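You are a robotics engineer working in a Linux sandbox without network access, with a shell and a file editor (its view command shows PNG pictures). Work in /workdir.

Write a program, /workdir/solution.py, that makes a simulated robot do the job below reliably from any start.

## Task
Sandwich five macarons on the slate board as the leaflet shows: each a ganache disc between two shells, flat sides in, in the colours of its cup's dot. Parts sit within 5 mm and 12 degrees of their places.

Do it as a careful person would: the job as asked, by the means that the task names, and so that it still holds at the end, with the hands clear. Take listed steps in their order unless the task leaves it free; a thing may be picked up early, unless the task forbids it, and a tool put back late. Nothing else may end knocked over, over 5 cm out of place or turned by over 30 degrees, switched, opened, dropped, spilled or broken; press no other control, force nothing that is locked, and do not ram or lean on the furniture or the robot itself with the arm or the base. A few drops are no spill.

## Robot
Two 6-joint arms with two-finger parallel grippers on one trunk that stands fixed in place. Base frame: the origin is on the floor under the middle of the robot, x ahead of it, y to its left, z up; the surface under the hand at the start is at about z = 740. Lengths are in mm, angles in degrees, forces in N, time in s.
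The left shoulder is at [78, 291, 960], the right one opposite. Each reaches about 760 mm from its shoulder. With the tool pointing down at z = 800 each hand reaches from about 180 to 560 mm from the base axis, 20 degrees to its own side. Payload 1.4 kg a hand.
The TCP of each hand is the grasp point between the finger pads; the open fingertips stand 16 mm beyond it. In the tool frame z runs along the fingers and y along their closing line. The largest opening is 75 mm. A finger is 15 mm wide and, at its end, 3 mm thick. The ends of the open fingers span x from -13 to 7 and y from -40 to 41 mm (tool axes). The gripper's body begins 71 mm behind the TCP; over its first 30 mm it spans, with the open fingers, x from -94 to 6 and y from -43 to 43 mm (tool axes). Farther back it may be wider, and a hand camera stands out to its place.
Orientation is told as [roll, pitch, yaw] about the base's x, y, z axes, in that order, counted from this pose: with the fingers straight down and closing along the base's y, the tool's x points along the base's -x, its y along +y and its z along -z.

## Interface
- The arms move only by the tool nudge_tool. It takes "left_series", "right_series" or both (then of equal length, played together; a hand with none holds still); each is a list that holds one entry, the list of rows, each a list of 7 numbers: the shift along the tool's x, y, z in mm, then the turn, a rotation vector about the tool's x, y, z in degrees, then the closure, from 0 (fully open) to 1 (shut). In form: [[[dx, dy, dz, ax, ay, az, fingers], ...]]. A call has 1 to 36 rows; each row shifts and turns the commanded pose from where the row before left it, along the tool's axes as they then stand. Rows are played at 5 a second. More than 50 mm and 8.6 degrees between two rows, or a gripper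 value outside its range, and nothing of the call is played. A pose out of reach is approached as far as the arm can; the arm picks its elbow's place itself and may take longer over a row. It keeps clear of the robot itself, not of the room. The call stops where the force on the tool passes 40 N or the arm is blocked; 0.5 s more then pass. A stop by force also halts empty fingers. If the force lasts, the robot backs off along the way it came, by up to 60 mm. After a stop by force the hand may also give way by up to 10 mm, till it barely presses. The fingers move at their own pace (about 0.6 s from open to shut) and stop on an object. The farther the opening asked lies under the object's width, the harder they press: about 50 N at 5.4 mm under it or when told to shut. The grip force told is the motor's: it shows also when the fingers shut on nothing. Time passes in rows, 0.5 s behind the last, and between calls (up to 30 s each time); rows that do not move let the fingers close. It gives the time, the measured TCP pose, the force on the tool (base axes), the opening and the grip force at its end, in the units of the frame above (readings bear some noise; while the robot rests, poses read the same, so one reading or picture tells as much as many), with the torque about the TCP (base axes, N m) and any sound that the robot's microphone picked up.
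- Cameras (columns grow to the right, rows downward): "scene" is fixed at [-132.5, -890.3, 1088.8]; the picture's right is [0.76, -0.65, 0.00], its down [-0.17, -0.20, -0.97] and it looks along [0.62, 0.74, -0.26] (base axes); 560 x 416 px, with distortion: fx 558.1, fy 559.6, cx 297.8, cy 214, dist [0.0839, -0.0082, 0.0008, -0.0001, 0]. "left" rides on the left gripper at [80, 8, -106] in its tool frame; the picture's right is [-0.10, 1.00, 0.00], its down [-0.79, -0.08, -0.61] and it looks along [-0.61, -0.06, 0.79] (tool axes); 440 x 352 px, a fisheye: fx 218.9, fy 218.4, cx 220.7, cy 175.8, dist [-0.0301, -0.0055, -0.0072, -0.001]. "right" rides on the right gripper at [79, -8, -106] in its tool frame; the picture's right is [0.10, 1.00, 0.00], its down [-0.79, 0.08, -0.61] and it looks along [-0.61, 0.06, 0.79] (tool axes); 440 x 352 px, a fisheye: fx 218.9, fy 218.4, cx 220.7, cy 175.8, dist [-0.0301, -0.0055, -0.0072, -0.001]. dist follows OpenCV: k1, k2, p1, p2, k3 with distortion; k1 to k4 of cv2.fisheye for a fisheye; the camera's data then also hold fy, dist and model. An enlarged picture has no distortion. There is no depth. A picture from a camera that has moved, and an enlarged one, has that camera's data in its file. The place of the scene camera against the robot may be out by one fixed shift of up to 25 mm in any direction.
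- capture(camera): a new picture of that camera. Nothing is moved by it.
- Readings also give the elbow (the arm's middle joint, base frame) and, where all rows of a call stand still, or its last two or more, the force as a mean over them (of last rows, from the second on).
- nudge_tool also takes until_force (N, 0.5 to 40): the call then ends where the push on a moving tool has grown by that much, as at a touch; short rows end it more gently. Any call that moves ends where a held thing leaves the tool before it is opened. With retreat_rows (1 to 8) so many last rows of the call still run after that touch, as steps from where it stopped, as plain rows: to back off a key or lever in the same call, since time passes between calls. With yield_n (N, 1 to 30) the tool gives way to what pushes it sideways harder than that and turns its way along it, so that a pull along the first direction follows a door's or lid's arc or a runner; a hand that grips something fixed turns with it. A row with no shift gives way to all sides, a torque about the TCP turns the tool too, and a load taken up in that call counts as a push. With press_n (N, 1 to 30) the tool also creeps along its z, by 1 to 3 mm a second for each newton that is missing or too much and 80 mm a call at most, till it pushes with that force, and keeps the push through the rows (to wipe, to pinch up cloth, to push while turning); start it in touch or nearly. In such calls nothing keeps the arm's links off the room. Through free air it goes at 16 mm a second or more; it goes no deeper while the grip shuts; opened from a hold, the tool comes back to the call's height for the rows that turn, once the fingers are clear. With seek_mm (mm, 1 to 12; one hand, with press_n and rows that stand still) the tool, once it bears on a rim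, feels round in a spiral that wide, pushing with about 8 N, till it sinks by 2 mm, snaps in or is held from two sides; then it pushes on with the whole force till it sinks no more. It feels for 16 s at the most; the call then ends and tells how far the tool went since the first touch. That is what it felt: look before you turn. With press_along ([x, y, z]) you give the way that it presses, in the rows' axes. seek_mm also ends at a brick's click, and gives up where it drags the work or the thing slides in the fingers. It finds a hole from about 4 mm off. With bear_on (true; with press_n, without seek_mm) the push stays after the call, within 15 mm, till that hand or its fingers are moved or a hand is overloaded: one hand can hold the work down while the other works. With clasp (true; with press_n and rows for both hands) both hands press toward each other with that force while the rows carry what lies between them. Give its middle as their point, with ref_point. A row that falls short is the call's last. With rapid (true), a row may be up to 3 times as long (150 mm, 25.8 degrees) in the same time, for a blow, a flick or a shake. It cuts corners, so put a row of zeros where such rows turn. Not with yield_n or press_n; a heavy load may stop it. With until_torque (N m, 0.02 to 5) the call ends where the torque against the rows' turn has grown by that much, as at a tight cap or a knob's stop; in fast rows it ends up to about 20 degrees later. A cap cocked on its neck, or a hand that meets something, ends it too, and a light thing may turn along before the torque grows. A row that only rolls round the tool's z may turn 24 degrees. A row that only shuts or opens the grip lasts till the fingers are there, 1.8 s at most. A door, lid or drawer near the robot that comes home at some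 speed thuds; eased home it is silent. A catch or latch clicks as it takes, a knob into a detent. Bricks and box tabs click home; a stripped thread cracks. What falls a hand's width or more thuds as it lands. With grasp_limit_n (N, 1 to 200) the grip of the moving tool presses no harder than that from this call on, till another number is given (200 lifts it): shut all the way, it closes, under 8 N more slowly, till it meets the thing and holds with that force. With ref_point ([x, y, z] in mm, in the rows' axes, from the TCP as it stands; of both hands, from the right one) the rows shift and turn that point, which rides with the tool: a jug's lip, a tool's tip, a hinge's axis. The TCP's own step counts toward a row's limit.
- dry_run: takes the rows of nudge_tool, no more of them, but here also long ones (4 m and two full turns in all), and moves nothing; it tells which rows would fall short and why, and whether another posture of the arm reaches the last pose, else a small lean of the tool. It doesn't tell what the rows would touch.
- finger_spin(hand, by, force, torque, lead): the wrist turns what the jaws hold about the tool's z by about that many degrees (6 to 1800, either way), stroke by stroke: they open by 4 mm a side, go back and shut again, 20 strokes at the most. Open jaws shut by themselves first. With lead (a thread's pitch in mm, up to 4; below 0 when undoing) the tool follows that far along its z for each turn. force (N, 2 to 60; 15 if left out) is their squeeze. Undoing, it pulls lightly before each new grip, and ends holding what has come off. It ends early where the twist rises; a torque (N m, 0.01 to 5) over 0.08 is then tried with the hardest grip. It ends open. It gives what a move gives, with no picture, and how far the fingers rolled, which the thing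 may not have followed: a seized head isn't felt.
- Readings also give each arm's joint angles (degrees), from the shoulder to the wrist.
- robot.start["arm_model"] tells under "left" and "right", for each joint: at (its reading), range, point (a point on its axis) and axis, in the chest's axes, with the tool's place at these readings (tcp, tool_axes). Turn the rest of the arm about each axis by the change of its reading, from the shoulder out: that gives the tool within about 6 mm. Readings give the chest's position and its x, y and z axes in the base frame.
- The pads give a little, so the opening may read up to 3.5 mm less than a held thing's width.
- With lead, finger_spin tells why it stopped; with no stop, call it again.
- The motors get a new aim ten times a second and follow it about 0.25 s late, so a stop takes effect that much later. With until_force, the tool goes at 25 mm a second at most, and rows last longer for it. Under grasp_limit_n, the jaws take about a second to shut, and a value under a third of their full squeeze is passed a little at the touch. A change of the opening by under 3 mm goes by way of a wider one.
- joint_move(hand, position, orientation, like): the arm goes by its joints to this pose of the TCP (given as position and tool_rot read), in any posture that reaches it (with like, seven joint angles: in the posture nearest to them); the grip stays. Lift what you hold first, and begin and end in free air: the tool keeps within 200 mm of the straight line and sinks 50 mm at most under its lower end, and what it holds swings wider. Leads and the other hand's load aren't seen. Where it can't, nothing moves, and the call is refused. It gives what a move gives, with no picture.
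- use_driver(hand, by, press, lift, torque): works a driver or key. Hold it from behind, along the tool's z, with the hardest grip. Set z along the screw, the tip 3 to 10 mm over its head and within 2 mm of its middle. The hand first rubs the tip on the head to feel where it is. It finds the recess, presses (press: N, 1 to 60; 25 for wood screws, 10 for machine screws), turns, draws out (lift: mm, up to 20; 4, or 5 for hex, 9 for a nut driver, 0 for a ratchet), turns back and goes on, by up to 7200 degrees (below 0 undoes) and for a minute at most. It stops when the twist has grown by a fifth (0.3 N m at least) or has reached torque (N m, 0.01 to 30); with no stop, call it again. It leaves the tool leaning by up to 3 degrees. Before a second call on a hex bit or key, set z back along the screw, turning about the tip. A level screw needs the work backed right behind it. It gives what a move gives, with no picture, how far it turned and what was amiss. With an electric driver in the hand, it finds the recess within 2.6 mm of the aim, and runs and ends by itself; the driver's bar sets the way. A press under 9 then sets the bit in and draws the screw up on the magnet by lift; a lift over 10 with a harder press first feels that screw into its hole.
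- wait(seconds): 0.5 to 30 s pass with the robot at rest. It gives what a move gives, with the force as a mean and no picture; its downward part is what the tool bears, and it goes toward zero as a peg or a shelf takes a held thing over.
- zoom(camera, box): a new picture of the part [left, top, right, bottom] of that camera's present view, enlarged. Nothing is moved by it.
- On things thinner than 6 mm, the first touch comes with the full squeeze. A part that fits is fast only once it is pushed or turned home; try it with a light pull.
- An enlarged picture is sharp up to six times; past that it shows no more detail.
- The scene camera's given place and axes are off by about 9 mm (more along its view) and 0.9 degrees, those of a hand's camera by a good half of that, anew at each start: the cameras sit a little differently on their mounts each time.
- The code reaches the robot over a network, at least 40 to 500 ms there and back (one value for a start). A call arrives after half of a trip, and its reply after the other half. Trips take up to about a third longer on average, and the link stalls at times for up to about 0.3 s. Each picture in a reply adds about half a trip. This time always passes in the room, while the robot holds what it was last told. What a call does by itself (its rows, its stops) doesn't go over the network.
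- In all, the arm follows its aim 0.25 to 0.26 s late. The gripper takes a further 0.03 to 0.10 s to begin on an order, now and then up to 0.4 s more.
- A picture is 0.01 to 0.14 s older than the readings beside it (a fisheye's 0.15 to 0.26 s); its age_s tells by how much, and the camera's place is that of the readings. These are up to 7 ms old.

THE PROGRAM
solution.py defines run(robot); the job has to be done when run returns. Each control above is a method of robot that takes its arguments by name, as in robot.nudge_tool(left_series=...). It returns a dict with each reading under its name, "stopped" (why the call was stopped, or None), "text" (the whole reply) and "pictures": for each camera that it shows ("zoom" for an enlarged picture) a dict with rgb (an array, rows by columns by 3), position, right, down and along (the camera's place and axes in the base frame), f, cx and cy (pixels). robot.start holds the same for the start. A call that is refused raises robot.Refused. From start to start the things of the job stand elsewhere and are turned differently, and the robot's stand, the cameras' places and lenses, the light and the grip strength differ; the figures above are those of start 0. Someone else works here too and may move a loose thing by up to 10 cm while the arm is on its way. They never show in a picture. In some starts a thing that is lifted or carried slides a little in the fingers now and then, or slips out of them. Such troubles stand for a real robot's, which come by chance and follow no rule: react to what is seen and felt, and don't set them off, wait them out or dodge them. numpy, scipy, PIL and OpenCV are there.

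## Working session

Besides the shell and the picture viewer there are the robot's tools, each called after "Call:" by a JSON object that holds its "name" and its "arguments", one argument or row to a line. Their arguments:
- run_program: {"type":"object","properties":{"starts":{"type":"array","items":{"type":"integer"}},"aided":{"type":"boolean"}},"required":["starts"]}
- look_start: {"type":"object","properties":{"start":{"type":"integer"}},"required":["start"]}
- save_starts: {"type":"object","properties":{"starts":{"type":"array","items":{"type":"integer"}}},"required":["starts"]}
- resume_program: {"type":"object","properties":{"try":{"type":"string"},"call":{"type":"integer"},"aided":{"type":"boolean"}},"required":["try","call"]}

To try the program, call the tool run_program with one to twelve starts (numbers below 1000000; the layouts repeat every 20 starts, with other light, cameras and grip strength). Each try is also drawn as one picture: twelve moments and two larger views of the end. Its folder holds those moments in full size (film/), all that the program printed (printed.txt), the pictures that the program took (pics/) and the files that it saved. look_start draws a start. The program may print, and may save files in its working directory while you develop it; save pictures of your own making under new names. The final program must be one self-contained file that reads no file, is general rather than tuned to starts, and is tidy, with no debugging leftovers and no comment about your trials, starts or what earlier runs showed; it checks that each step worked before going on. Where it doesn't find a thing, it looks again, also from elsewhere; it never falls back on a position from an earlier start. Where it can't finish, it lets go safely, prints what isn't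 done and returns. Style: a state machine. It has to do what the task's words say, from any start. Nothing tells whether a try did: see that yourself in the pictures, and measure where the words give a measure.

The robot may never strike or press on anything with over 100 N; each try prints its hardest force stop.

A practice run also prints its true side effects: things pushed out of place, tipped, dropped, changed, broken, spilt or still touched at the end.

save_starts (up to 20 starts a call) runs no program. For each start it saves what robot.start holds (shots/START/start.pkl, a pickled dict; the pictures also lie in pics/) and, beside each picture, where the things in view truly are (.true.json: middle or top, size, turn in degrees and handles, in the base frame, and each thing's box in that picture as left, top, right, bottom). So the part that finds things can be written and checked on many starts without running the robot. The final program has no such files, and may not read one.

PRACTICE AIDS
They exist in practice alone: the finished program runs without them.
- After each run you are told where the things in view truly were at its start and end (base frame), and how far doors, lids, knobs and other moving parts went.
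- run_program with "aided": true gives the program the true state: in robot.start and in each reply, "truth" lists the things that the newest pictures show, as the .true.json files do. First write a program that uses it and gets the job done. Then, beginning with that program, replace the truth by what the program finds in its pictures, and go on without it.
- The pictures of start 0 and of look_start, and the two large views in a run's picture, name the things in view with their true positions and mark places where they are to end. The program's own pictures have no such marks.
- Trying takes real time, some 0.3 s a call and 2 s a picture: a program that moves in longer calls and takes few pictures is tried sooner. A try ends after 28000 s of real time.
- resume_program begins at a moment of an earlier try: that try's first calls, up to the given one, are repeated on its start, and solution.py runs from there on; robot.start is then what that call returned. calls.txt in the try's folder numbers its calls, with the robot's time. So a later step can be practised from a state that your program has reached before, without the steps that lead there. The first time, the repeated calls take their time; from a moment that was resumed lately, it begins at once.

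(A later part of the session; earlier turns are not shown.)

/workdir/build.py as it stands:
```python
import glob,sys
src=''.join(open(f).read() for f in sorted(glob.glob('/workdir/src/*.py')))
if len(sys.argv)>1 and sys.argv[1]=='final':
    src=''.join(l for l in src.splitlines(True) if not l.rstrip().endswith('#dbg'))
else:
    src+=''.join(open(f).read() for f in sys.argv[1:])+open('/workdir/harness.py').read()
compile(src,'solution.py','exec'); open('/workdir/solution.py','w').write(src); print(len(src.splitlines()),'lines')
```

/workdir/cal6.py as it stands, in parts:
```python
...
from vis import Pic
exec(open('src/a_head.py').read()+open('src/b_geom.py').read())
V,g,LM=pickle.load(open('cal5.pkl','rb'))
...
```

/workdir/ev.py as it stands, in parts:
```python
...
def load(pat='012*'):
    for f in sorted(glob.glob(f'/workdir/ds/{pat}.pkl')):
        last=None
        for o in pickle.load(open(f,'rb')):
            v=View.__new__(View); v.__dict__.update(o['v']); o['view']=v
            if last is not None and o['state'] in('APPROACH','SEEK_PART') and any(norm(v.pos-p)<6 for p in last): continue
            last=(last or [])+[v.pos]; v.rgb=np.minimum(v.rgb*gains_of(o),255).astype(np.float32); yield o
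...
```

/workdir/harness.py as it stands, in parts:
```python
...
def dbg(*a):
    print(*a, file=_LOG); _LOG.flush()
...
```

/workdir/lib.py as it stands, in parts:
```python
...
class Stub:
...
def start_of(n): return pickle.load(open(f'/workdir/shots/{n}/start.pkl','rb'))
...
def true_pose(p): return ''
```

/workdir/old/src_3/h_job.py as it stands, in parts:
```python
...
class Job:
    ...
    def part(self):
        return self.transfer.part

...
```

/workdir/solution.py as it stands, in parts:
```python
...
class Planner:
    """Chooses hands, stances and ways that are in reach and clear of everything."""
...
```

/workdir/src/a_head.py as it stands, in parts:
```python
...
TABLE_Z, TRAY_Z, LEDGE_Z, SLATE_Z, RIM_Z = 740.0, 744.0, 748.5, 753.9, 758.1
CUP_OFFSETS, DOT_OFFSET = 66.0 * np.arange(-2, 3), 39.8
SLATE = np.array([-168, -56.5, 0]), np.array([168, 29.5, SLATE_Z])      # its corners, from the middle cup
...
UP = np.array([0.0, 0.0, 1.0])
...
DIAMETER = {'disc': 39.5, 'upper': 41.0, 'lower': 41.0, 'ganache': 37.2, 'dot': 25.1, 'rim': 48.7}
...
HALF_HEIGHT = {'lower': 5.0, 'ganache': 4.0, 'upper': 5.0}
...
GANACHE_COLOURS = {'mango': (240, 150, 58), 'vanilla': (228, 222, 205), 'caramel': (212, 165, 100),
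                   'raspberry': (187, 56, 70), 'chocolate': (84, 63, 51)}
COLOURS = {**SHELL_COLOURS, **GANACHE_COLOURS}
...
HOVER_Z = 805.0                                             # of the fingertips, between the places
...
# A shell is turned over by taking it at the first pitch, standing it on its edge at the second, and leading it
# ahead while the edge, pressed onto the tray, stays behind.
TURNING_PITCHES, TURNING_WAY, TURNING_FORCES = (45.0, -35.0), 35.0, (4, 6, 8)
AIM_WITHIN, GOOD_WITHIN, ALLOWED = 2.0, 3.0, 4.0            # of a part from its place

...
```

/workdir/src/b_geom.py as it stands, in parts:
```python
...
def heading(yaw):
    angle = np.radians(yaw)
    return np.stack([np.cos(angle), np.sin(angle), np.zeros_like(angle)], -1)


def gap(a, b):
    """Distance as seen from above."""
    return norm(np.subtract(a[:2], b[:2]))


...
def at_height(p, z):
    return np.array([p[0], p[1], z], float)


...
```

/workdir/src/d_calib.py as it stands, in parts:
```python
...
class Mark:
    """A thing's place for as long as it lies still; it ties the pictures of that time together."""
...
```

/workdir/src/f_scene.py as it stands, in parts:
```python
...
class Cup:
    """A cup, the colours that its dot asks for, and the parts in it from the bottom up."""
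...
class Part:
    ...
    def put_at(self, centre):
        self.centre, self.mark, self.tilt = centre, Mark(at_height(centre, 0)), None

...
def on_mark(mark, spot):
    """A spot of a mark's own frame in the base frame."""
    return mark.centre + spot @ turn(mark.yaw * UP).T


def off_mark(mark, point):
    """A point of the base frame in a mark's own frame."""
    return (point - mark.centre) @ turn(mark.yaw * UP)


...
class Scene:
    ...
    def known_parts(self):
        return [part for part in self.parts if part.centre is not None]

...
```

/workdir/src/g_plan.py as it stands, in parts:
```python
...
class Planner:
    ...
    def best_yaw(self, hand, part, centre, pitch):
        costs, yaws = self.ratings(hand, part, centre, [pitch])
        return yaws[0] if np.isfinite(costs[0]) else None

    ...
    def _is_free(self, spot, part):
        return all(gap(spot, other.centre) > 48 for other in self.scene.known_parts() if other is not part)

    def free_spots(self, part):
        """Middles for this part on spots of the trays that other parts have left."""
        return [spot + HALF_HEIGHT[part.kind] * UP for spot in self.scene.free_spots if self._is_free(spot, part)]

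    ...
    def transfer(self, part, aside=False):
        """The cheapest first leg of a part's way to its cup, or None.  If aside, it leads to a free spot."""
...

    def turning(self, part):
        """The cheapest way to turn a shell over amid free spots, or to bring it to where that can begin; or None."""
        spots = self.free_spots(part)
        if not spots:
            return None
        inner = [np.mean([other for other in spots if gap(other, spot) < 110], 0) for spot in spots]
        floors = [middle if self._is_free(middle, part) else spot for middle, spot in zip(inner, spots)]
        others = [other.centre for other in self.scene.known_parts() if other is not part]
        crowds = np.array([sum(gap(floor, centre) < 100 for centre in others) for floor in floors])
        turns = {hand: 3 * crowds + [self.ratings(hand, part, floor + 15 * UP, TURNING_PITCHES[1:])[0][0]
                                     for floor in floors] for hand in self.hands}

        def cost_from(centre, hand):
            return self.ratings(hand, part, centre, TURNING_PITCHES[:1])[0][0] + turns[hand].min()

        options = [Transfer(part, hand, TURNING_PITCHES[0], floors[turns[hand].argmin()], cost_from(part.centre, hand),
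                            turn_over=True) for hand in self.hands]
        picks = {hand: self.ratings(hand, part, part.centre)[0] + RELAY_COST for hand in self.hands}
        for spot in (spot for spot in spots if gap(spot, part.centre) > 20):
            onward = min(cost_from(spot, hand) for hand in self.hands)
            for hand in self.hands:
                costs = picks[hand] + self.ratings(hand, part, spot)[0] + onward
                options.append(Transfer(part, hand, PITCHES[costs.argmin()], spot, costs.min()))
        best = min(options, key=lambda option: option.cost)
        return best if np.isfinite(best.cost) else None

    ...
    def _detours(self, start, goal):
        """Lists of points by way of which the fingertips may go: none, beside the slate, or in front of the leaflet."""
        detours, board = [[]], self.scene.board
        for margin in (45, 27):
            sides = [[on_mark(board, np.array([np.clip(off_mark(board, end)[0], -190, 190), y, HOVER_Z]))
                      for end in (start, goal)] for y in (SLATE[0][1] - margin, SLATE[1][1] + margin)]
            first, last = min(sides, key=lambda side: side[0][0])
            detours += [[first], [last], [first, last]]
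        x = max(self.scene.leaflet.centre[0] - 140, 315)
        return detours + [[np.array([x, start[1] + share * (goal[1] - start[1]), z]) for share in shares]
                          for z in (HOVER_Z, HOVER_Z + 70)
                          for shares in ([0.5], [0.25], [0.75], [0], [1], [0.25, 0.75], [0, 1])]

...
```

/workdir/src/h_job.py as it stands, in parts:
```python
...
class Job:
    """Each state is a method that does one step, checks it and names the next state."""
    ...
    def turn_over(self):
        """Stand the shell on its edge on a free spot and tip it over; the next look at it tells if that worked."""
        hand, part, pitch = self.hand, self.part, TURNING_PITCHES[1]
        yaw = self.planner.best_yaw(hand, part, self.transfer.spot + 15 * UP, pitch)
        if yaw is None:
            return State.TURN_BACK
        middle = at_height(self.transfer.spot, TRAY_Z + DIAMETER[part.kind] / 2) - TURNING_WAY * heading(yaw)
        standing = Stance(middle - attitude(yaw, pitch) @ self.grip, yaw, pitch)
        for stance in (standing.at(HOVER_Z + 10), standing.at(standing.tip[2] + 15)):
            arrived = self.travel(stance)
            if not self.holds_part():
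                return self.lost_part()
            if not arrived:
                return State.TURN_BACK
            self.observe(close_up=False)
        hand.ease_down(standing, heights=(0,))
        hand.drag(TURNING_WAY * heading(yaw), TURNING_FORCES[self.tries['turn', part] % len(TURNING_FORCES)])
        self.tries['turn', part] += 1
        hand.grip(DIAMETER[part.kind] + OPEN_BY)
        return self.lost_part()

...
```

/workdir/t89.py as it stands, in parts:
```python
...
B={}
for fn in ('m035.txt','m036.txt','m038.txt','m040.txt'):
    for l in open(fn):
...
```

```bash
cd /workdir && cat src/f_scene.py
```

```text
# --------------------------------------------------------------------- scene

@dataclass(eq=False)
class Cup:
    """A cup, the colours that its dot asks for, and the parts in it from the bottom up."""
    offset: float
    shell: str
    ganache: str
    stack: list = field(default_factory=list)

    def colour_of(self, kind):
        return self.ganache if kind == 'ganache' else self.shell


@dataclass(eq=False)
class Part:
    kind: str
    cup: Cup
    centre: np.ndarray = None
    mark: Mark = None               # while it lies loose and level
    tilt: np.ndarray = None         # while it leans on something
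    flat: float = 0.0               # from -1, seen dome up, to 1, seen flat side up
    tumbled: bool = False           # it has fallen, and its upper side hasn't been made out since
    inverted: bool = False          # known to lie the wrong side up
    colour: np.ndarray = None       # as last seen from close by

    @property
    def name(self):
        return self.cup.colour_of(self.kind)

    @property
    def placed(self):
        return self in self.cup.stack

    @property
    def leans(self):
        return self.tilt is not None

    @property
    def shape(self):
        """What it is seen and held as; a leaning shell is held as deep as an upper one."""
        if self.leans and self.kind == 'lower':
            return 'upper'
        return TURNED_OVER[self.kind] if self.inverted else self.kind

    @property
    def shows_wrong_side(self):
        return FLAT_UP[self.kind] * self.flat < -SIDE_CLEAR

    def __str__(self):
        return f'{self.name} ' + ('ganache' if self.kind == 'ganache' else f'{self.kind} shell')

    def put_at(self, centre):
        self.centre, self.mark, self.tilt = centre, Mark(at_height(centre, 0)), None

    def note_fall(self):
        self.flat, self.tumbled, self.inverted = 0.0, True, False

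    def note_side(self, view):
        """Weigh what this picture tells of a shell's upper side against what was thought of it."""
        if self.kind != 'ganache':
            self.flat = float(np.clip(0.4 * self.flat + flatness(view, self.centre, self.colour), -1, 1))

    def swap_with(self, other):
        self.centre, other.centre = other.centre, self.centre
        self.mark, other.mark = other.mark, self.mark
        self.tumbled, other.tumbled = other.tumbled, self.tumbled
        self.inverted = other.inverted = False
        self.flat, other.flat = 0.0, self.flat


def on_mark(mark, spot):
    """A spot of a mark's own frame in the base frame."""
    return mark.centre + spot @ turn(mark.yaw * UP).T


def off_mark(mark, point):
    """A point of the base frame in a mark's own frame."""
    return (point - mark.centre) @ turn(mark.yaw * UP)


def board_spot(sort, offset):
    """A rim's or a dot's place in the board's frame, whose x axis runs through the cups."""
    return np.array([offset, -DOT_OFFSET if sort == 'dot' else 0.0, USUAL_Z[sort]])


def overlay(pairs, tolerance, allowed=lambda shift, yaw: 0.0):
    """The level motion that takes the most first points of these pairs onto their second points.

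    Gives it as a mark, with the indexes of the pairs that it fits.  allowed rates the motions."""
    if len(pairs) < 2:
        return None, []
    a, b = (np.array([complex(*pair[k][:2]) for pair in pairs]) for k in (0, 1))
    i, j = np.triu_indices(len(pairs), 1)
    usable = (np.abs(a[i] - a[j]) > 30) & (np.abs(np.abs(a[i] - a[j]) - np.abs(b[i] - b[j])) < tolerance)
    i, j = i[usable], j[usable]
    spin = np.exp(1j * np.angle((b[i] - b[j]) / (a[i] - a[j])))
    moved = (a - (a[i] + a[j])[:, None] / 2) * spin[:, None] + (b[i] + b[j])[:, None] / 2
    votes = np.maximum(1 - (np.abs(moved - b) / tolerance) ** 2, 0).sum(1)
    votes = votes + allowed(np.abs(moved - a).mean(1), np.degrees(np.angle(spin)))
    if not len(votes) or votes.max() < 1:
        return None, []
    fits = np.nonzero(np.abs(moved[votes.argmax()] - b) < tolerance)[0]
    a, b = a[fits], b[fits]
    spin = np.exp(1j * np.angle(np.sum((b - b.mean()) * np.conj(a - a.mean()))))
    shift = b.mean() - a.mean() * spin
    return Mark(np.array([shift.real, shift.imag, 0.0]), float(np.degrees(np.angle(spin)))), fits


def gather(views, slack):
    """Sort the blobs of these views into things: a mark for each, with its (view, blob) finds."""
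    things = {}
    for view in views:
        blobs = find_blobs(view, slack)
        pairs = [(blob, mark) for blob in blobs for mark, ((_, first), *_) in things.items()
                 if blob.sort == first.sort and akin(blob.colour, first.colour)
                 and gap(blob.centre, mark.centre) < 300 * slack]
        motion, _ = overlay([(blob.centre, mark.centre) for blob, mark in pairs], 60 * slack,
                            lambda shift, yaw: -shift / 40 - np.abs(yaw) / 8)
        view.sightings = []
        for blob in blobs:
            place = at_height(blob.centre if motion is None else on_mark(motion, blob.centre), 0)
            near = [mark for other, mark in pairs if other is blob and gap(place, mark.centre) < 70 * slack]
            mark = min(near, key=lambda m: gap(place, m.centre), default=Mark(place))
            things.setdefault(mark, []).append((view, blob))
            view.sightings.append(rough_sighting(view, blob, mark))
    return things


def find_leaflet(views):
    """The middle of the leaflet's lower edge and the way its back faces: a light sheet's width on the dark table."""
    step = 3.0
    xs, ys = np.arange(200, 800, step), np.arange(-700, 350, step)
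    plane = np.stack(np.broadcast_arrays(xs, ys[:, None], TABLE_Z), -1)
    layers = []
    for view in views:
        pixels = view.pixels(plane)
        dark = 0.3 * np.percentile(view.rgb, 97)
        layers.append((np.log(np.maximum(view.colours(pixels).mean(2), dark)).astype(np.float32),
                       np.pad(view.shows(pixels)[4:-4, 4:-4], 4).astype(np.float32)))
    width = int(2 * LEAFLET_HALF_WIDTH / step)
    best, middle = (0.45, None), np.array([len(xs), len(ys)]) / 2
    for yaw in range(-36, 37, 2):
        warp = cv2.getRotationMatrix2D(middle, yaw, 1)
        rise, seen = 0, 0.05
        for layer in layers:
            light, shown = (cv2.warpAffine(image, warp, (len(xs), len(ys))) for image in layer)
            both = cv2.erode(shown, np.ones((1, 9)), borderValue=0) > 0.99
            change = cv2.blur(np.roll(light, -2, 1) - np.roll(light, 2, 1), (3, 1))
            rise, seen = rise + np.clip(change / 0.6, 0, 1) * both, seen + both
        edge = (rise / seen).astype(np.float32)
        ends = cv2.blur(edge, (1, 12))
        score = cv2.blur(edge, (1, width), borderType=cv2.BORDER_CONSTANT)
        score -= 0.4 * sum(np.roll(ends, way * (width // 2 + 8), 0) for way in (1, -1))
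        row, column = np.unravel_index(score.argmax(), score.shape)
        if score[row, column] > best[0]:
            x, y = cv2.invertAffineTransform(warp) @ [column, row, 1] * step + [xs[0], ys[0]]
            best = score[row, column], Mark(np.array([x, y, 0.0]), float(yaw))
            second = score[:, np.abs(np.arange(len(xs)) - column) > 10].max()  #dbg
    dbg('leaflet', best[1] and ('%.2f %.2f' % (best[0], second), best[1].centre, best[1].yaw))  #dbg
    return best[1]


def is_sound(sighting, view, guess, reach, least_share):
    """Whether an outline fit really found a thing of the right size near the guess."""
    if sighting is None or sighting.share < least_share or sighting.agreement < LEAST_AGREEMENT:
        return False
    centre, surprise = sighting.centre_at(view, guess[2])
    return gap(centre, guess) < 1.6 * reach and abs(surprise) < 5


def looks_like(rgb, name, margin=1.0):
    """Whether no other colour of its sort fits better by more than this margin."""
    rivals = SHELL_COLOURS if name in SHELL_COLOURS else GANACHE_COLOURS
    return unlikeness(rgb, name) < margin + min(2.5, *(unlikeness(rgb, rival) for rival in rivals))


def fit_part(view, kind, guess, reach):
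    """Fit a part's outline as level, unless it fits clearly better when tilted."""
    level = fit_outline(view, kind, guess, reach)
    if level is None or level.agreement > 0.85:
        return level
    tilted = fit_outline(view, kind, guess, reach, slant=6)
    return tilted if tilted and tilted.agreement > level.agreement + 0.1 else level


def sight_part(view, part, reach):
    """The part's sighting near its known place, if its size and colour are right."""
    sighting = fit_part(view, part.shape, part.centre, reach)
    sound = is_sound(sighting, view, part.centre, reach, 0.45) and looks_like(sighting.colour, part.name, 2.6)
    return sighting if sound else None


class Disc:
    """What some pictures tell of a loose disc that has no name yet."""

    def __init__(self, mark, finds):
        finds = sorted(finds, key=lambda find: -find[0].pixels_per_mm(find[1].centre))
        self.view, blob = finds[0]
        self.pixel = self.view.pixels(at_height(mark.centre, USUAL_Z['disc']))
        self.colours = [blob.colour for _, blob in finds[:5]]
        ground = self.view.colour_around(blob.centre, 0.75 * blob.width)
        self.on_dark = ground is not None and ground.mean() < 0.55 * np.percentile(self.view.rgb, 97)
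        self.flat = float(np.clip(sum(self._flatness(*find) for find in finds), -1, 1))

    @staticmethod
    def _flatness(view, blob):
        sighting = fit_outline(view, 'lower', blob.centre, 6)
        if not is_sound(sighting, view, blob.centre, 6, 0.45):
            return 0.0
        return flatness(view, sighting.centre_at(view, blob.centre[2])[0], sighting.colour)

    def centre_at(self, z):
        return self.view.on_plane(self.pixel, z)

    def doubt(self, part, may_have_moved):
        """How much speaks against this being that part.  Glare pales some colours, so the best one counts most."""
        unlike = [unlikeness(colour, part.name) for colour in self.colours]
        way = 0 if part.centre is None else gap(self.centre_at(part.centre[2]), part.centre)
        if way > 20 and not may_have_moved:
            return MOST_DOUBT
        return ((np.mean(unlike) + min(unlike)) / 2 + max(-FLAT_UP[part.kind] * self.flat, 0) * may_have_moved
                + 1 / len(unlike) + min(way / 150, 1))


class Scene:
    """What is known of the leaflet, the board and the parts."""

    def __init__(self):
        self.leaflet = self.board = self.board_mark = None
        self.cups, self.parts = [], []
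        self.free_spots = []
        self.ledges = np.zeros((0, 3))      # points on the trays' edges, where these run close to a part

    def place_of(self, part):
        return on_mark(self.board, np.array([part.cup.offset, 0.0, STACK_Z[part.kind]]))

    def slate_distance(self, points):
        return box_distance(off_mark(self.board, points), *SLATE)

    def is_above_work(self, points, carried):
        """From which of these points a carried part would fall on the slate or on another part."""
        near = [np.linalg.norm((points - part.centre)[:, :2], axis=1) < 45
                for part in self.known_parts() if part is not carried]
        return np.any([self.slate_distance(points * [1, 1, 0]) < 25, *near], 0)

    def ledge_distance(self, points):
        return np.linalg.norm((points[..., None, :] - self.ledges)[..., :2], axis=-1).min(-1, initial=np.inf)

    def note_ledges(self, view, part):
        """Remember a tray's edge that may be in the fingers' way; gives whether it is nearer than was known."""
        known = self.ledge_distance(part.centre)
        if part.centre[2] < SLATE_Z:
            reach = (DIAMETER[part.kind] + OPEN_BY) / 2 + LEDGE_ROOM
            self.ledges = np.vstack([self.ledges, find_ledges(view, part.centre, reach)])
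        return self.ledge_distance(part.centre) < known - 3

    def known_parts(self):
        return [part for part in self.parts if part.centre is not None]

    def twin_of(self, part):
        """The other shell of this one's colour, if it lies loose."""
        twins = (other for other in self.parts if other.name == part.name and other is not part and other.mark)
        return next(twins, None)

    def look_alike(self, part):
        """Another loose part of this kind whose colour fits clearly better what was seen in this one's place."""
        best = min((other for other in self.parts if other.mark and other.kind == part.kind),
                   key=lambda other: unlikeness(part.colour, other.name) - 0.7 * (other is part))
        return None if best is part else best

    def shows_side(self, part):
        """Whether it is a shell whose edge can be made out; on its stack, an upper one's merges with the lower's."""
        return part.kind == 'lower' or part.kind == 'upper' and gap(part.centre, self.place_of(part)) > 15

    def may_be_upside_down(self, part):
        """Whether a shell newly seems to lie the wrong side up; while its twin isn't known, a doubt is enough."""
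        if part.tumbled or part.inverted or not self.shows_side(part):
            return False
        twin, wanted = self.twin_of(part), FLAT_UP[part.kind]
        return wanted * part.flat < 0.5 + 0.6 * min(wanted * twin.flat, 0) if twin else part.shows_wrong_side

    def blocks_a_cup(self, part):
        return part.centre is not None and any(gap(part.centre, self.place_of(other)) < 46 for other in self.parts)

    def wants_free_spot(self, part, layer):
        """Whether a part should first be laid aside: it leans, its side isn't known, or it lies in a cup too soon."""
        return part.leans or part.tumbled and self.shows_side(part) or part not in layer and self.blocks_a_cup(part)

    def block_out(self, view, but=()):
        view.block_out([(part.kind, part.centre) for part in self.known_parts() if part not in but])

    def _on_table(self, things):
        """Leave out what only seems to lie there: the leaflet's print and the neighbours' things."""
        def plausible(mark):
            behind, aside, _ = off_mark(self.leaflet, mark.centre)
            return abs(aside) < 560 and (behind < 0 or abs(aside) > LEAFLET_HALF_WIDTH)
        return {mark: finds for mark, finds in things.items() if plausible(mark)}

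    def read_board(self, things, views):
        """Find the board for the first time, by both its rims and its dots, and read the dots."""
        pairs = [(board_spot(finds[0][1].sort, offset), mark.centre) for offset in CUP_OFFSETS
                 for mark, finds in self._on_table(things).items() if finds[0][1].sort != 'disc']
        board, fits = overlay(pairs, 8)
        spots = {tuple(pairs[i][0]) for i in fits}
        rims = sum(z == RIM_Z for _, _, z in spots)
        if min(rims, len(spots) - rims) < 3 or np.ptp([x for x, _, _ in spots]) < np.ptp(CUP_OFFSETS):
            return False
        rings, cores = [], []
        for offset in CUP_OFFSETS:
            dot = on_mark(board, board_spot('dot', offset))
            readings = []
            for view in sorted(views, key=lambda v: -v.pixels_per_mm(dot)):
                sighting = fit_outline(view, 'dot', dot, 6)
                if len(readings) < 4 and is_sound(sighting, view, dot, 6, 0.7):
                    readings.append([view.colour_around(sighting.centre(view), radius) for radius in (9.5, 2)])
            readings = [reading for reading in readings if all(colour is not None for colour in reading)]
            if not readings:
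                return False
            rings.append([ring for ring, _ in readings])
            cores.append([core for _, core in readings])
        self.cups = [Cup(*cup) for cup in zip(CUP_OFFSETS, name_each(rings, SHELL_COLOURS),
                                              name_each(cores, GANACHE_COLOURS))]
        self.parts = [Part(kind, cup) for kind in LAYERS for cup in self.cups]
        self.board, self.board_mark = board, Mark(board.centre, board.yaw)
        return True

    def find_board(self, view):
        """Look for the board anew, by its rims, its dots and what is stacked on it."""
        view.block_out()
        pairs, coloured = [], []
        for blob in find_blobs(view, 0.2):
            for cup in self.cups:
                if blob.sort == 'disc' and cup.stack and looks_like(blob.colour, cup.stack[-1].name):
                    top = view.on_plane(view.pixels(blob.centre), cup.stack[-1].centre[2])
                    pairs.append((board_spot('rim', cup.offset), top))
                elif blob.sort == 'rim' or blob.sort == 'dot' and looks_like(blob.colour, cup.shell):
                    pairs.append((board_spot(blob.sort, cup.offset), blob.centre))
                else:
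                    continue
                coloured.append(blob.sort != 'rim')
        board, fits = overlay(pairs, 7)
        if len(fits) < 3 or not any(coloured[i] for i in fits):
            return False
        if max(gap(on_mark(board, pairs[i][0]), on_mark(self.board, pairs[i][0])) for i in fits) > 5:
            self._shift_board(board)
            self.board_mark = Mark(board.centre, board.yaw)
        return True

    def _shift_board(self, board):
        for part in self.parts:
            if part.placed:
                part.centre = on_mark(board, off_mark(self.board, part.centre))
        self.board = board

    def support_under(self, disc, part):
        """The height of what a loose disc lies on: another part, the slate, a light tray or the dark table."""
        for other in sorted(self.known_parts(), key=lambda other: -other.centre[2]):
            z = other.centre[2] + HALF_HEIGHT[other.kind]
            if other is not part and gap(disc.centre_at(z + 5), other.centre) < 20:
                return z
        if self.slate_distance(disc.centre_at(SLATE_Z + 5) - 6 * UP) == 0:
            return SLATE_Z
        return TABLE_Z if disc.on_dark else TRAY_Z

    def find_parts(self, things, wanted):
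        """Tell which of these things the wanted parts are; gives those that were found."""
        discs = [Disc(mark, finds) for mark, finds in self._on_table(things).items() if finds[0][1].sort == 'disc']
        parts = wanted + [part for part in self.known_parts() if part not in wanted]
        costs = np.reshape([disc.doubt(part, part in wanted) for part in parts for disc in discs], (len(parts), -1))
        if discs and not self.known_parts():
            costs = costs + self._straying(parts, discs, costs)
        found = []
        for row, column in zip(*linear_sum_assignment(np.minimum(costs, MOST_DOUBT))):
            part, disc = parts[row], discs[column]
            if part in wanted: dbg('  find', part, disc.centre_at(749), '%.2f %.2f' % (costs[row, column], disc.flat))  #dbg
            if part in wanted and costs[row, column] < MOST_DOUBT:
                support = TRAY_Z if part.centre is None else self.support_under(disc, part)
                part.put_at(disc.centre_at(support + HALF_HEIGHT[part.kind]))
                part.flat, part.colour = disc.flat, disc.colours[0]
                found.append(part)
        return found

    @staticmethod
    def _straying(parts, discs, costs):
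        """Further doubt for each part and disc: the shells lie together on one tray, the ganache on another."""
        places = np.array([disc.centre_at(USUAL_Z['disc']) for disc in discs])
        likeliest, fillings = places[costs.argmin(1)], np.array([part.kind == 'ganache' for part in parts])
        middles = np.array([np.median(likeliest[fillings == filling], 0) for filling in fillings])
        return np.clip((np.linalg.norm(places - middles[:, None], axis=-1) - TRAY_REACH) / 60, 0, 2)

    def find_strays(self, view, seen, wanted):
        """Look in a wide picture for this part, and for the others that aren't where they were."""
        view.block_out()
        strays = [part for part in self.known_parts() if part is wanted or part.mark and part not in seen
                  and view.pixels_per_mm(part.centre) > 0.7 and view.shows(view.ring(part.centre, 24)).all()]
        return wanted in self.find_parts(gather([copy(view)], 0.18), strays)

    def find_leaning(self, view, part):
        """Whether this picture shows the part leaning on something; if so, note where and how."""
        self.block_out(view, but=[part])
        for patch in sorted(find_patches(view, part.colour), key=lambda patch: gap(patch, part.centre))[:3]:
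            sighting = fit_leaning(view, part.kind, patch)
            dbg('  leaning', patch, sighting and (sighting.centre(view), sighting.tilt, '%.2f %.2f' % (sighting.share, sighting.agreement), looks_like(sighting.colour, part.name)), true_pose(part))  #dbg
            if (sighting and sighting.share > 0.55 and sighting.agreement > (0.72 if part.leans else 0.8)
                    and (part.leans or norm(sighting.tilt) > LEAST_LEAN) and looks_like(sighting.colour, part.name)
                    and TABLE_Z < sighting.centre(view)[2] < HOVER_Z - 10):
                part.centre, part.mark, part.tilt = sighting.centre(view), None, sighting.tilt
                part.note_fall()
                return True
        return False

    def sight(self, view, reach):
        """Measure the board and the parts in a picture, where they are expected."""
        self.block_out(view)
        found = [(sight_part(view, part, reach), part.mark, part.centre[2] * UP)
                 for part in self.parts if part.mark is not None]
        found += [(sight_part(view, top, reach), self.board_mark, off_mark(self.board, top.centre))
                  for cup in self.cups for top in cup.stack[-1:]]
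        for cup, sort in itertools.product(self.cups, ('dot', 'rim')):
            spot = board_spot(sort, cup.offset)
            sighting = fit_outline(view, sort, on_mark(self.board, spot), reach)
            if is_sound(sighting, view, on_mark(self.board, spot), reach, 0.3):
                found.append((sighting, self.board_mark, spot))
        view.sightings = [replace(sighting, mark=mark, spot=spot) for sighting, mark, spot in found if sighting]

    def lies_right(self, view, part):
        """Whether this picture shows a part in its place."""
        sighting, place = sight_part(view, part, 5), self.place_of(part)
        dbg('  below', sighting and sighting.centre_at(view, place[2])[0] - place, true_offset(part))  #dbg
        return sighting is not None and gap(sighting.centre_at(view, place[2])[0], place) < ALLOWED

    def adopt_marks(self):
        self.board = Mark(self.board_mark.centre, self.board_mark.yaw)
        for part in self.parts:
            if part.mark is not None:
                part.centre = at_height(part.mark.centre, part.centre[2])

    def observe(self, hand, view):
        """Learn from a picture taken at work; gives the loose parts that it confirms, and whether the board too."""
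        self.sight(view, 5)
        hand.model.learn(view)
        places = [(sighting, sighting.centre_at(view, sighting.spot[2])[0]) for sighting in view.sightings]
        seen = []
        for part, (sighting, centre) in itertools.product(self.parts, places):
            if sighting.mark is part.mark:
                seen.append(part)
                if view.pixels_per_mm(centre) > 1.2:
                    part.centre, part.colour = centre, sighting.colour
                    if gap(centre, part.mark.centre) > 2.5:
                        part.put_at(centre)
        dbg('  obs', ['%s %.1f' % (p.name[:3] + p.kind[0], p.flat) for p in seen], len(places), 'drift', view.drift[3:], 'z', np.array([s.centre(view)[2] - s.spot[2] for s, _ in places]))  #dbg
        return seen, self._confirm_board(view, [(s.spot, centre) for s, centre in places if s.mark is self.board_mark])

    def _confirm_board(self, view, pairs):
        """Fit the board to pairs of a spot on it and where that was seen."""
        board, fits = overlay(pairs, 2.5)
        if len(fits) < 2 or not self._colours_agree(view, board):
            return False
        misses = np.array([pairs[i][1] - on_mark(self.board_mark, pairs[i][0]) for i in fits])
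        dbg('  board', len(fits), 'of', len(pairs), misses.mean(0), misses.std(0))  #dbg
        if np.linalg.norm(misses, axis=1).max() < 3:
            board = Mark(self.board_mark.centre + misses.mean(0) * [1, 1, 0], self.board_mark.yaw)
        elif len(fits) > 2:
            self.board_mark = Mark(board.centre, board.yaw)
        else:
            return False
        self._shift_board(board)
        return True

    def _colours_agree(self, view, board):
        """Guards against taking one cup for its neighbour."""
        colours = [(view.colour_around(on_mark(board, board_spot('dot', cup.offset)), 9.5, SLATE_Z), cup.shell)
                   for cup in self.cups]
        votes = [looks_like(colour, name) for colour, name in colours if colour is not None]
        return 2 * sum(votes) >= len(votes)
```

```bash
cd /workdir && cat harness.py; ls x_*.py; cat x_flip.py; cat runs/041_start374/printed.txt; wc -l runs/041_start374/calls.txt; tail -50 runs/041_start374/calls.txt | cut -c1-200
```

```text
# ---- development harness
import pickle as _pickle, time as _time, traceback as _tb
np.set_printoptions(suppress=True, linewidth=200, precision=1)
_LOG = open('log.txt', 'w'); _REC = []
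def dbg(*a):
    print(*a, file=_LOG); _LOG.flush()
class Recorder:
    def __init__(s, robot):
        s.robot, s.start, s.Refused = robot, robot.start, robot.Refused
        s.f = open('rec.pkl', 'wb'); _pickle.dump(('start', {}, robot.start), s.f); s.n = 0
    def __getattr__(s, name):
        def call(**kw):
            r = getattr(s.robot, name)(**kw); s.n += 1
            _pickle.dump((name, kw, r), s.f); s.f.flush()
            if r.get('pictures'):
                dbg(' pic', s.n, name, kw.get('camera'))
                TRUTH[:] = r.get('truth') or []
            return r
        return call
TRUTH = []
def true_offset(part):
    B = [t for t in TRUTH if 'slate' in t['name']]
    if not B: return ''
    place = on_mark(Mark(at_height(B[0]['centre'], 0), B[0]['yaw']), np.array([part.cup.offset, 13.5, STACK_Z[part.kind]]))
    T = sorted((t for t in TRUTH if t['name'].startswith(part.name)), key=lambda t: norm(t['centre'] - place))
    return 'TRUE', T and (T[0]['centre'] - place, T[0]['tilt'])
def true_pose(part):
    T = sorted((t for t in TRUTH if t['name'].startswith(part.name)), key=lambda t: gap(t['centre'], part.centre))
    return 'TRUE', T and (T[0]['centre'], T[0]['tilt'])
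_run = run
def run(robot):
    t0 = _time.time(); c0 = _time.process_time()
    try:
        _run(Recorder(robot))
    except Exception:
        dbg(_tb.format_exc()); print(_tb.format_exc()[-600:])
    dbg('real', _time.time() - t0, 'cpu', _time.process_time() - c0, 'ended', _time.ctime())
x_dry.py
x_fault.py
x_flip.py
x_hunt.py
x_lag.py
x_lean.py
x_retry.py
x_slip.py


# ---- experiment: turning a shell over (development only)
_VAR = [('press', 10, 4), ('ramp', 3, -9), ('ramp', 10, -15), ('press', 3, 2), ('press', 5, 4), ('ramp', 3, -15)]
def _true(part):
    T = min((t for t in TRUTH if t['name'].startswith(part.name + ' shell')), key=lambda t: gap(t['centre'], part.centre), default=None)
    return T and (np.array(T['centre']), T['tilt'])
def _choose(self):
    global GRIP_FORCE
    self.n = getattr(self, 'n', -1) + 1
    self.tries.clear(); self.planner.failed.clear()
    if self.n >= 26: return State.WIND_UP
    part = next(p for p in self.scene.parts if p.name == 'blue')
    self.m = getattr(self, 'm', -1) + (part.kind == 'lower')
    self.var = _VAR[self.m % 6] if part.kind == 'lower' else ('ramp', 10, -5)
    GRIP_FORCE = self.var[1]
    self.take_turn(self.left)
    self.spot = np.array([self.scene.leaflet.centre[0] - 195, self.scene.board.centre[1] + 175, 745.0])
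    self.transfer = Transfer(part, self.left, 45.0, self.spot, 0)
    return State.APPROACH
def _carry(self):
    hand, part = self.hand, self.part
    how, force, amount = self.var; p2 = -35
    yaw = self.planner.best_yaw(hand, part, self.spot + 18 * UP, float(p2))
    def stance(ahead, up):
        return Stance(at_height(self.spot, TABLE_Z + 20.5 + up) + ahead * heading(yaw) - attitude(yaw, p2) @ self.grip, yaw, p2)
    log = []
    def look(tag):
        hand.look(True); log.append((tag, _true(part), hand.opening, hand.support))
    look('up')
    hand.move([stance(-25, 0).at(HOVER_Z + 5)], pace=0.7)
    self.observe(close_up=False)
    hand.move([stance(-25, 12)], pace=0.4)
    self.observe(close_up=False)
    hand.ease_down(stance(-25, 0), (0,)); look('down')
    if how == 'ramp':
        hand.move([stance(15, amount)], pace=0.15, until_force=STOP_FORCE); look('drag')
    else:
        rot = hand.pose()[1]; step = np.r_[rot.T @ heading(yaw) * 2.5, 0, 0, 0]
        hand._play([np.zeros(6)] * 6 + [step] * 14, press_n=amount, press_along=[float(x) for x in rot.T @ -UP]); look('drag')
    z = hand.pose()[0][2]
    hand.grip(54); self.grip = None; look('open')
    self.rise(); hand.move([Stance(at_height(self.spot, 830), bearing(self.spot - hand.chain.shoulder), 15)]); look('end')
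    dbg('  TRIAL', part.kind, self.var, 'yaw', round(yaw), ' '.join('%s:%s' % (t, x and '%d' % x[1]) + '(w%.0f F%.0f)' % (w, f) for t, x, w, f in log), 'z %.0f' % z, 'end', log[-1][1] and (log[-1][1][0] - self.spot) @ turn(yaw * UP))
    if log[-1][1]:
        centre, tilt = log[-1][1]
        part.kind = 'lower' if tilt > 90 else 'upper'
        part.put_at(at_height(centre + self.shift, 745)); part.flat = FLAT_UP[part.kind]
    return State.CHOOSE
_grasp0 = Job.grasp
def _grasp(self):
    self.shift = self.part.centre - _true(self.part)[0]
    return _grasp0(self)
Job.choose, Job.carry, Job.grasp = _choose, _carry, _grasp
Scene.is_upside_down = lambda s, p: False
Scene.look_alike = lambda s, p: None
Job.report = lambda s: None
Not done: the brown lower shell is not in its place; the brown lower shell is out of reach.
Not done: the caramel ganache is not in its place; the brown lower shell is out of reach.
Not done: the brown upper shell is not in its place; the brown lower shell is out of reach.
531 runs/041_start374/calls.txt
482 917.8 s zoom
483 919.6 s nudge_tool
484 920.0 s capture
485 924.8 s nudge_tool
486 929.8 s nudge_tool
487 930.2 s zoom
488 932.2 s nudge_tool
489 932.5 s zoom
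490 934.3 s nudge_tool
491 935.8 s nudge_tool
492 938.0 s nudge_tool
493 939.6 s nudge_tool
494 940.9 s nudge_tool
495 941.2 s zoom
496 943.4 s nudge_tool
497 943.6 s zoom
498 945.5 s nudge_tool
499 946.7 s nudge_tool
500 948.0 s nudge_tool
501 948.3 s zoom
502 950.2 s nudge_tool
503 951.8 s nudge_tool
504 952.1 s zoom
505 954.8 s nudge_tool
506 955.0 s zoom
507 957.2 s nudge_tool
508 957.5 s zoom
509 959.5 s nudge_tool
510 960.7 s nudge_tool
511 962.9 s nudge_tool
512 965.0 s nudge_tool
513 967.6 s nudge_tool
514 968.1 s zoom
515 970.1 s nudge_tool
516 970.4 s zoom
517 972.3 s nudge_tool
518 972.6 s zoom
519 974.4 s nudge_tool
520 975.8 s nudge_tool
521 976.1 s zoom
522 978.0 s nudge_tool
523 978.3 s zoom
524 983.7 s nudge_tool
525 987.3 s nudge_tool
526 987.7 s zoom
527 989.7 s nudge_tool
528 990.1 s zoom
529 992.7 s nudge_tool
530 993.1 s zoom
531 996.2 s nudge_tool
```

```bash
cd /workdir && python3 - <<'E'
import re
p='src/g_plan.py'; s=open(p).read()
old=s[s.index("    def turning(self, part):"):s.index("        others = [other.centre for other in self.scene.known_parts() if other is not part]\n        crowds")]
new='''    def turning(self, part):
        """A way to turn a shell over: amid the trays' free spots, or else on the bare table before the slate."""
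        spots = self.free_spots(part)
        inner = [np.mean([other for other in spots if gap(other, spot) < 110], 0) for spot in spots]
        floors = [middle if self._is_free(middle, part) else spot for middle, spot in zip(inner, spots)]
        bare = [self.scene.before_slate(along, TURNING_ROOM, TABLE_Z + HALF_HEIGHT[part.kind]) for along in CUP_OFFSETS]
        bare = [spot for spot in bare[1:-1] if self._is_free(spot, part)]
        return self._turning_on(floors, part, spots) or self._turning_on(bare, part, spots + bare)

    def _turning_on(self, floors, part, spots):
        """The cheapest turn on one of these floors, or the leg to one of the spots where it can begin; or None."""
        if not floors:
            return None
'''
s=s.replace(old,new)
old=s[s.index("        for margin in (45, 27):"):s.index("            detours += [[first], [last], [first, last]]")]
new='''        for margin in (45, 27):
            first, last = (self.scene.before_slate(np.clip(off_mark(board, end)[0], -190, 190), margin, HOVER_Z)
                           for end in (start, goal))
'''
s=s.replace(old,new)
open(p,'w').write(s)
p='src/f_scene.py'; s=open(p).read()
s=s.replace('''    def is_above_work(self, points, carried):''','''    def before_slate(self, along, margin, z):
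        """A point this far off that long side of the slate which faces the robot."""
        sides = [on_mark(self.board, np.array([along, y, z])) for y in (SLATE[0][1] - margin, SLATE[1][1] + margin)]
        return min(sides, key=lambda point: point[0])

    def is_above_work(self, points, carried):''')
open(p,'w').write(s)
p='src/a_head.py'; s=open(p).read()
s=s.replace('''# ahead while the edge, pressed onto the tray, stays behind.
TURNING_PITCHES, TURNING_WAY, TURNING_FORCES = (45.0, -35.0), 35.0, (4, 6, 8)
''','''# ahead while the edge, pressed down, stays behind.
TURNING_PITCHES, TURNING_WAY, TURNING_FORCES = (45.0, -35.0), 35.0, (4, 6, 8)
TURNING_ROOM = 48.0                                         # from the slate, when that is done on the table
''')
open(p,'w').write(s)
p='src/h_job.py'; s=open(p).read()
s=s.replace('''        middle = at_height(self.transfer.spot, TRAY_Z + DIAMETER[part.kind] / 2) - TURNING_WAY * heading(yaw)
''','''        middle = spot + (DIAMETER[part.kind] / 2 - HALF_HEIGHT[part.kind]) * UP - TURNING_WAY * heading(yaw)
''').replace('''        hand, part, pitch = self.hand, self.part, TURNING_PITCHES[1]
        yaw = self.planner.best_yaw(hand, part, self.transfer.spot + 15 * UP, pitch)
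''','''        hand, part, spot, pitch = self.hand, self.part, self.transfer.spot, TURNING_PITCHES[1]
        yaw = self.planner.best_yaw(hand, part, spot + 15 * UP, pitch)
''')
open(p,'w').write(s)
E
diff -r src old/src_6
cat > t90.py <<'E'
from lib import *
B={}
for fn in ('m035.txt','m036.txt','m038.txt','m040.txt'):
    for l in open(fn):
        t=l.split(); B[int(t[0])%20]=[float(x) for x in t[1:4]]
job=Job(Stub(start_of(14))); sc=job.scene
sc.leaflet=Mark(np.array([560.,-190,0]),0.); sc.board=Mark(np.array([464.,-192,0]),-79.)
sc.cups=[Cup(o,s,g) for o,s,g in zip(CUP_OFFSETS,['green','yellow','purple','brown','blue'],['chocolate','mango','vanilla','caramel','raspberry'])]
p=Part('lower',sc.cups[3]); p.put_at(np.array([330.,-202,745])); p.inverted=True; q=Part('upper',sc.cups[3]); q.put_at(np.array([416.,73,749]))
sc.parts=[p,q]; sc.free_spots=[np.array([x,y,744.]) for x,y in ((415,73),(482,74),(548,75),(615,77),(682,78),(681,146))]
t=job.planner.turning(p); print(t and (t.hand.side,t.pitch,t.spot,t.cost,t.turn_over))
for lay in sorted(B): print(lay,B[lay])
print(json.load(open(glob.glob('shots/14/pics/*scene.true.json')[0]))[:30] if glob.glob('shots/14/pics/*scene.true.json') else os.listdir('shots/14'))
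E
python3 t90.py | cut -c1-3000; cat x_fault.py
```

```text
diff -r src/a_head.py old/src_6/a_head.py
111c111
< # ahead while the edge, pressed down, stays behind.
---
> # ahead while the edge, pressed onto the tray, stays behind.
113d112
< TURNING_ROOM = 48.0                                         # from the slate, when that is done on the table
diff -r src/f_scene.py old/src_6/f_scene.py
243,247d242
<     def before_slate(self, along, margin, z):
<         """A point this far off that long side of the slate which faces the robot."""
<         sides = [on_mark(self.board, np.array([along, y, z])) for y in (SLATE[0][1] - margin, SLATE[1][1] + margin)]
<         return min(sides, key=lambda point: point[0])
< 
diff -r src/g_plan.py old/src_6/g_plan.py
135c135
<         """A way to turn a shell over: amid the trays' free spots, or else on the bare table before the slate."""
---
>         """The cheapest way to turn a shell over amid free spots, or to bring it to where that can begin; or None."""
136a137,138
>         if not spots:
>             return None
139,146d140
<         bare = [self.scene.before_slate(along, TURNING_ROOM, TABLE_Z + HALF_HEIGHT[part.kind]) for along in CUP_OFFSETS]
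<         bare = [spot for spot in bare[1:-1] if self._is_free(spot, part)]
<         return self._turning_on(floors, part, spots) or self._turning_on(bare, part, spots + bare)
< 
<     def _turning_on(self, floors, part, spots):
<         """The cheapest turn on one of these floors, or the leg to one of the spots where it can begin; or None."""
<         if not floors:
<             return None
186,187c180,182
<             first, last = (self.scene.before_slate(np.clip(off_mark(board, end)[0], -190, 190), margin, HOVER_Z)
<                            for end in (start, goal))
---
>             sides = [[on_mark(board, np.array([np.clip(off_mark(board, end)[0], -190, 190), y, HOVER_Z]))
>                       for end in (start, goal)] for y in (SLATE[0][1] - margin, SLATE[1][1] + margin)]
>             first, last = min(sides, key=lambda side: side[0][0])
diff -r src/h_job.py old/src_6/h_job.py
329,330c329,330
<         hand, part, spot, pitch = self.hand, self.part, self.transfer.spot, TURNING_PITCHES[1]
<         yaw = self.planner.best_yaw(hand, part, spot + 15 * UP, pitch)
---
>         hand, part, pitch = self.hand, self.part, TURNING_PITCHES[1]
>         yaw = self.planner.best_yaw(hand, part, self.transfer.spot + 15 * UP, pitch)
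333c333
<         middle = spot + (DIAMETER[part.kind] / 2 - HALF_HEIGHT[part.kind]) * UP - TURNING_WAY * heading(yaw)
---
>         middle = at_height(self.transfer.spot, TRAY_Z + DIAMETER[part.kind] / 2) - TURNING_WAY * heading(yaw)
('right', 45.0, array([ 348.83, -147.15,  745.  ]), np.float64(31.08053086763699), True)
0 [382.0, -237.0, -107.0]
1 [413.0, -183.0, -91.0]
2 [472.0, -213.0, -85.0]
3 [432.0, -184.0, 83.0]
4 [379.0, -137.0, -83.0]
5 [342.0, -207.0, -91.0]
6 [323.0, -170.0, 106.0]
7 [418.0, -240.0, -82.0]
8 [312.0, -147.0, -71.0]
9 [433.0, -241.0, -106.0]
10 [415.0, -121.0, -94.0]
11 [387.0, -198.0, -78.0]
12 [367.0, -222.0, -87.0]
13 [339.0, -118.0, -87.0]
14 [451.0, -194.0, -79.0]
15 [475.0, -255.0, -91.0]
16 [329.0, -208.0, -98.0]
17 [477.0, -234.0, -99.0]
18 [339.0, -207.0, -83.0]
19 [378.0, -112.0, -76.0]


# ---- fault injection (development only)
_carry = Job.carry
def _faulty_carry(self):
    if not hasattr(self, 'rng'):
        self.rng = np.random.default_rng(int(abs(self.robot.start['left_position'][0] * 1e3 + self.robot.start['right_position'][1] * 10)))
        self.carries = 0
        self.drops = set(self.rng.choice(np.arange(2, 20), 5, replace=False))
        a = self.rng.uniform(0, 360)
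        b = Mark(self.scene.board.centre + self.rng.uniform(25, 70) * heading(a), self.scene.board.yaw + self.rng.uniform(-15, 15))
        dbg('  FAULT board', b.centre - self.scene.board.centre, b.yaw - self.scene.board.yaw)
        self.scene.board, self.scene.board_mark = b, Mark(b.centre, b.yaw)
    self.carries += 1
    if self.carries in self.drops:
        self.rise()
        self.yaw = self.planner.best_yaw(self.hand, self.part, self.goal(), self.transfer.pitch)
        route = self.yaw is not None and self.planner.route(self.hand, self.release_stance(0).at(HOVER_Z), self.part)
        if route:
            a, b = ([self.hand.stance()] + route)[-2:]
            f = max(1 - self.rng.uniform(0, 150) / max(gap(a.tip, b.tip), 1), 0)
            self.hand.move(route[:-1] + [Stance(a.tip + f * (b.tip - a.tip), a.yaw + f * (b.yaw - a.yaw), b.pitch)])
            self.hand.grip(48); self.hand.grip(0)
            dbg('  FAULT drop', self.part, self.hand.pose()[0], 'from goal', gap(self.hand.pose()[0], self.goal()))
            return self.lost_part()
    return _carry(self)
Job.carry = _faulty_carry
Traceback (most recent call last):
  File "/workdir/t90.py", line 13, in <module>
    print(json.load(open(glob.glob('shots/14/pics/*scene.true.json')[0]))[:30] if glob.glob('shots/14/pics/*scene.true.json') else os.listdir('shots/14'))
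          ~~~~~~~~~~~~~~~~~~~~~~~~~~~~~~~~~~~~~~~~~~~~~~~~~~~~~~~~~~~~~~~^^^^^
KeyError: slice(None, 30, None)
```

```bash
cd /workdir && cat > x_table.py <<'E'


# ---- fault injection: both shells of one colour have to be turned on the table (development only)
_choose = Job.choose
def _faulty_choose(self):
    if not hasattr(self, 'injected'):
        self.injected = True
        cups = self.scene.cups
        k = next(i for i in (1, 3, 2) if cups[i].shell == 'brown') if any(c.shell == 'brown' for c in cups[1:4]) else 3
        keep = {k, 2 if k != 2 else 1}
        for i, cup in enumerate(cups):
            if i not in keep:
                self.given_up[cup] = 'skipped'
        a, b = [p for p in self.scene.parts if p.cup is cups[k] and p.kind != 'ganache']
        a.centre, b.centre, a.mark, b.mark, a.flat, b.flat = b.centre, a.centre, b.mark, a.mark, b.flat, a.flat
        a.inverted = b.inverted = True
        dbg('  FAULT swapped', a, b)
    return _choose(self)
Job.choose = _faulty_choose
_on = Planner._turning_on
Planner._turning_on = lambda s, floors, part, spots: _on(s, floors, part, spots) if floors and floors[0][2] < 746 else None
_turn = Job.turn_over
def _logged_turn(self):
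    dbg('  TURN', self.part, self.transfer.spot, true_pose(self.part))
    state = _turn(self)
    dbg('  TURNED', state)
    return state
Job.turn_over = _logged_turn
E
python3 build.py x_table.py && cat >> solution.py <<'E'
    raise RuntimeError('development build')
E
tail -8 solution.py
```

```text
2190 lines
def run(robot):
    t0 = _time.time(); c0 = _time.process_time()
    try:
        _run(Recorder(robot))
    except Exception:
        dbg(_tb.format_exc()); print(_tb.format_exc()[-600:])
    dbg('real', _time.time() - t0, 'cpu', _time.process_time() - c0, 'ended', _time.ctime())
    raise RuntimeError('development build')
```

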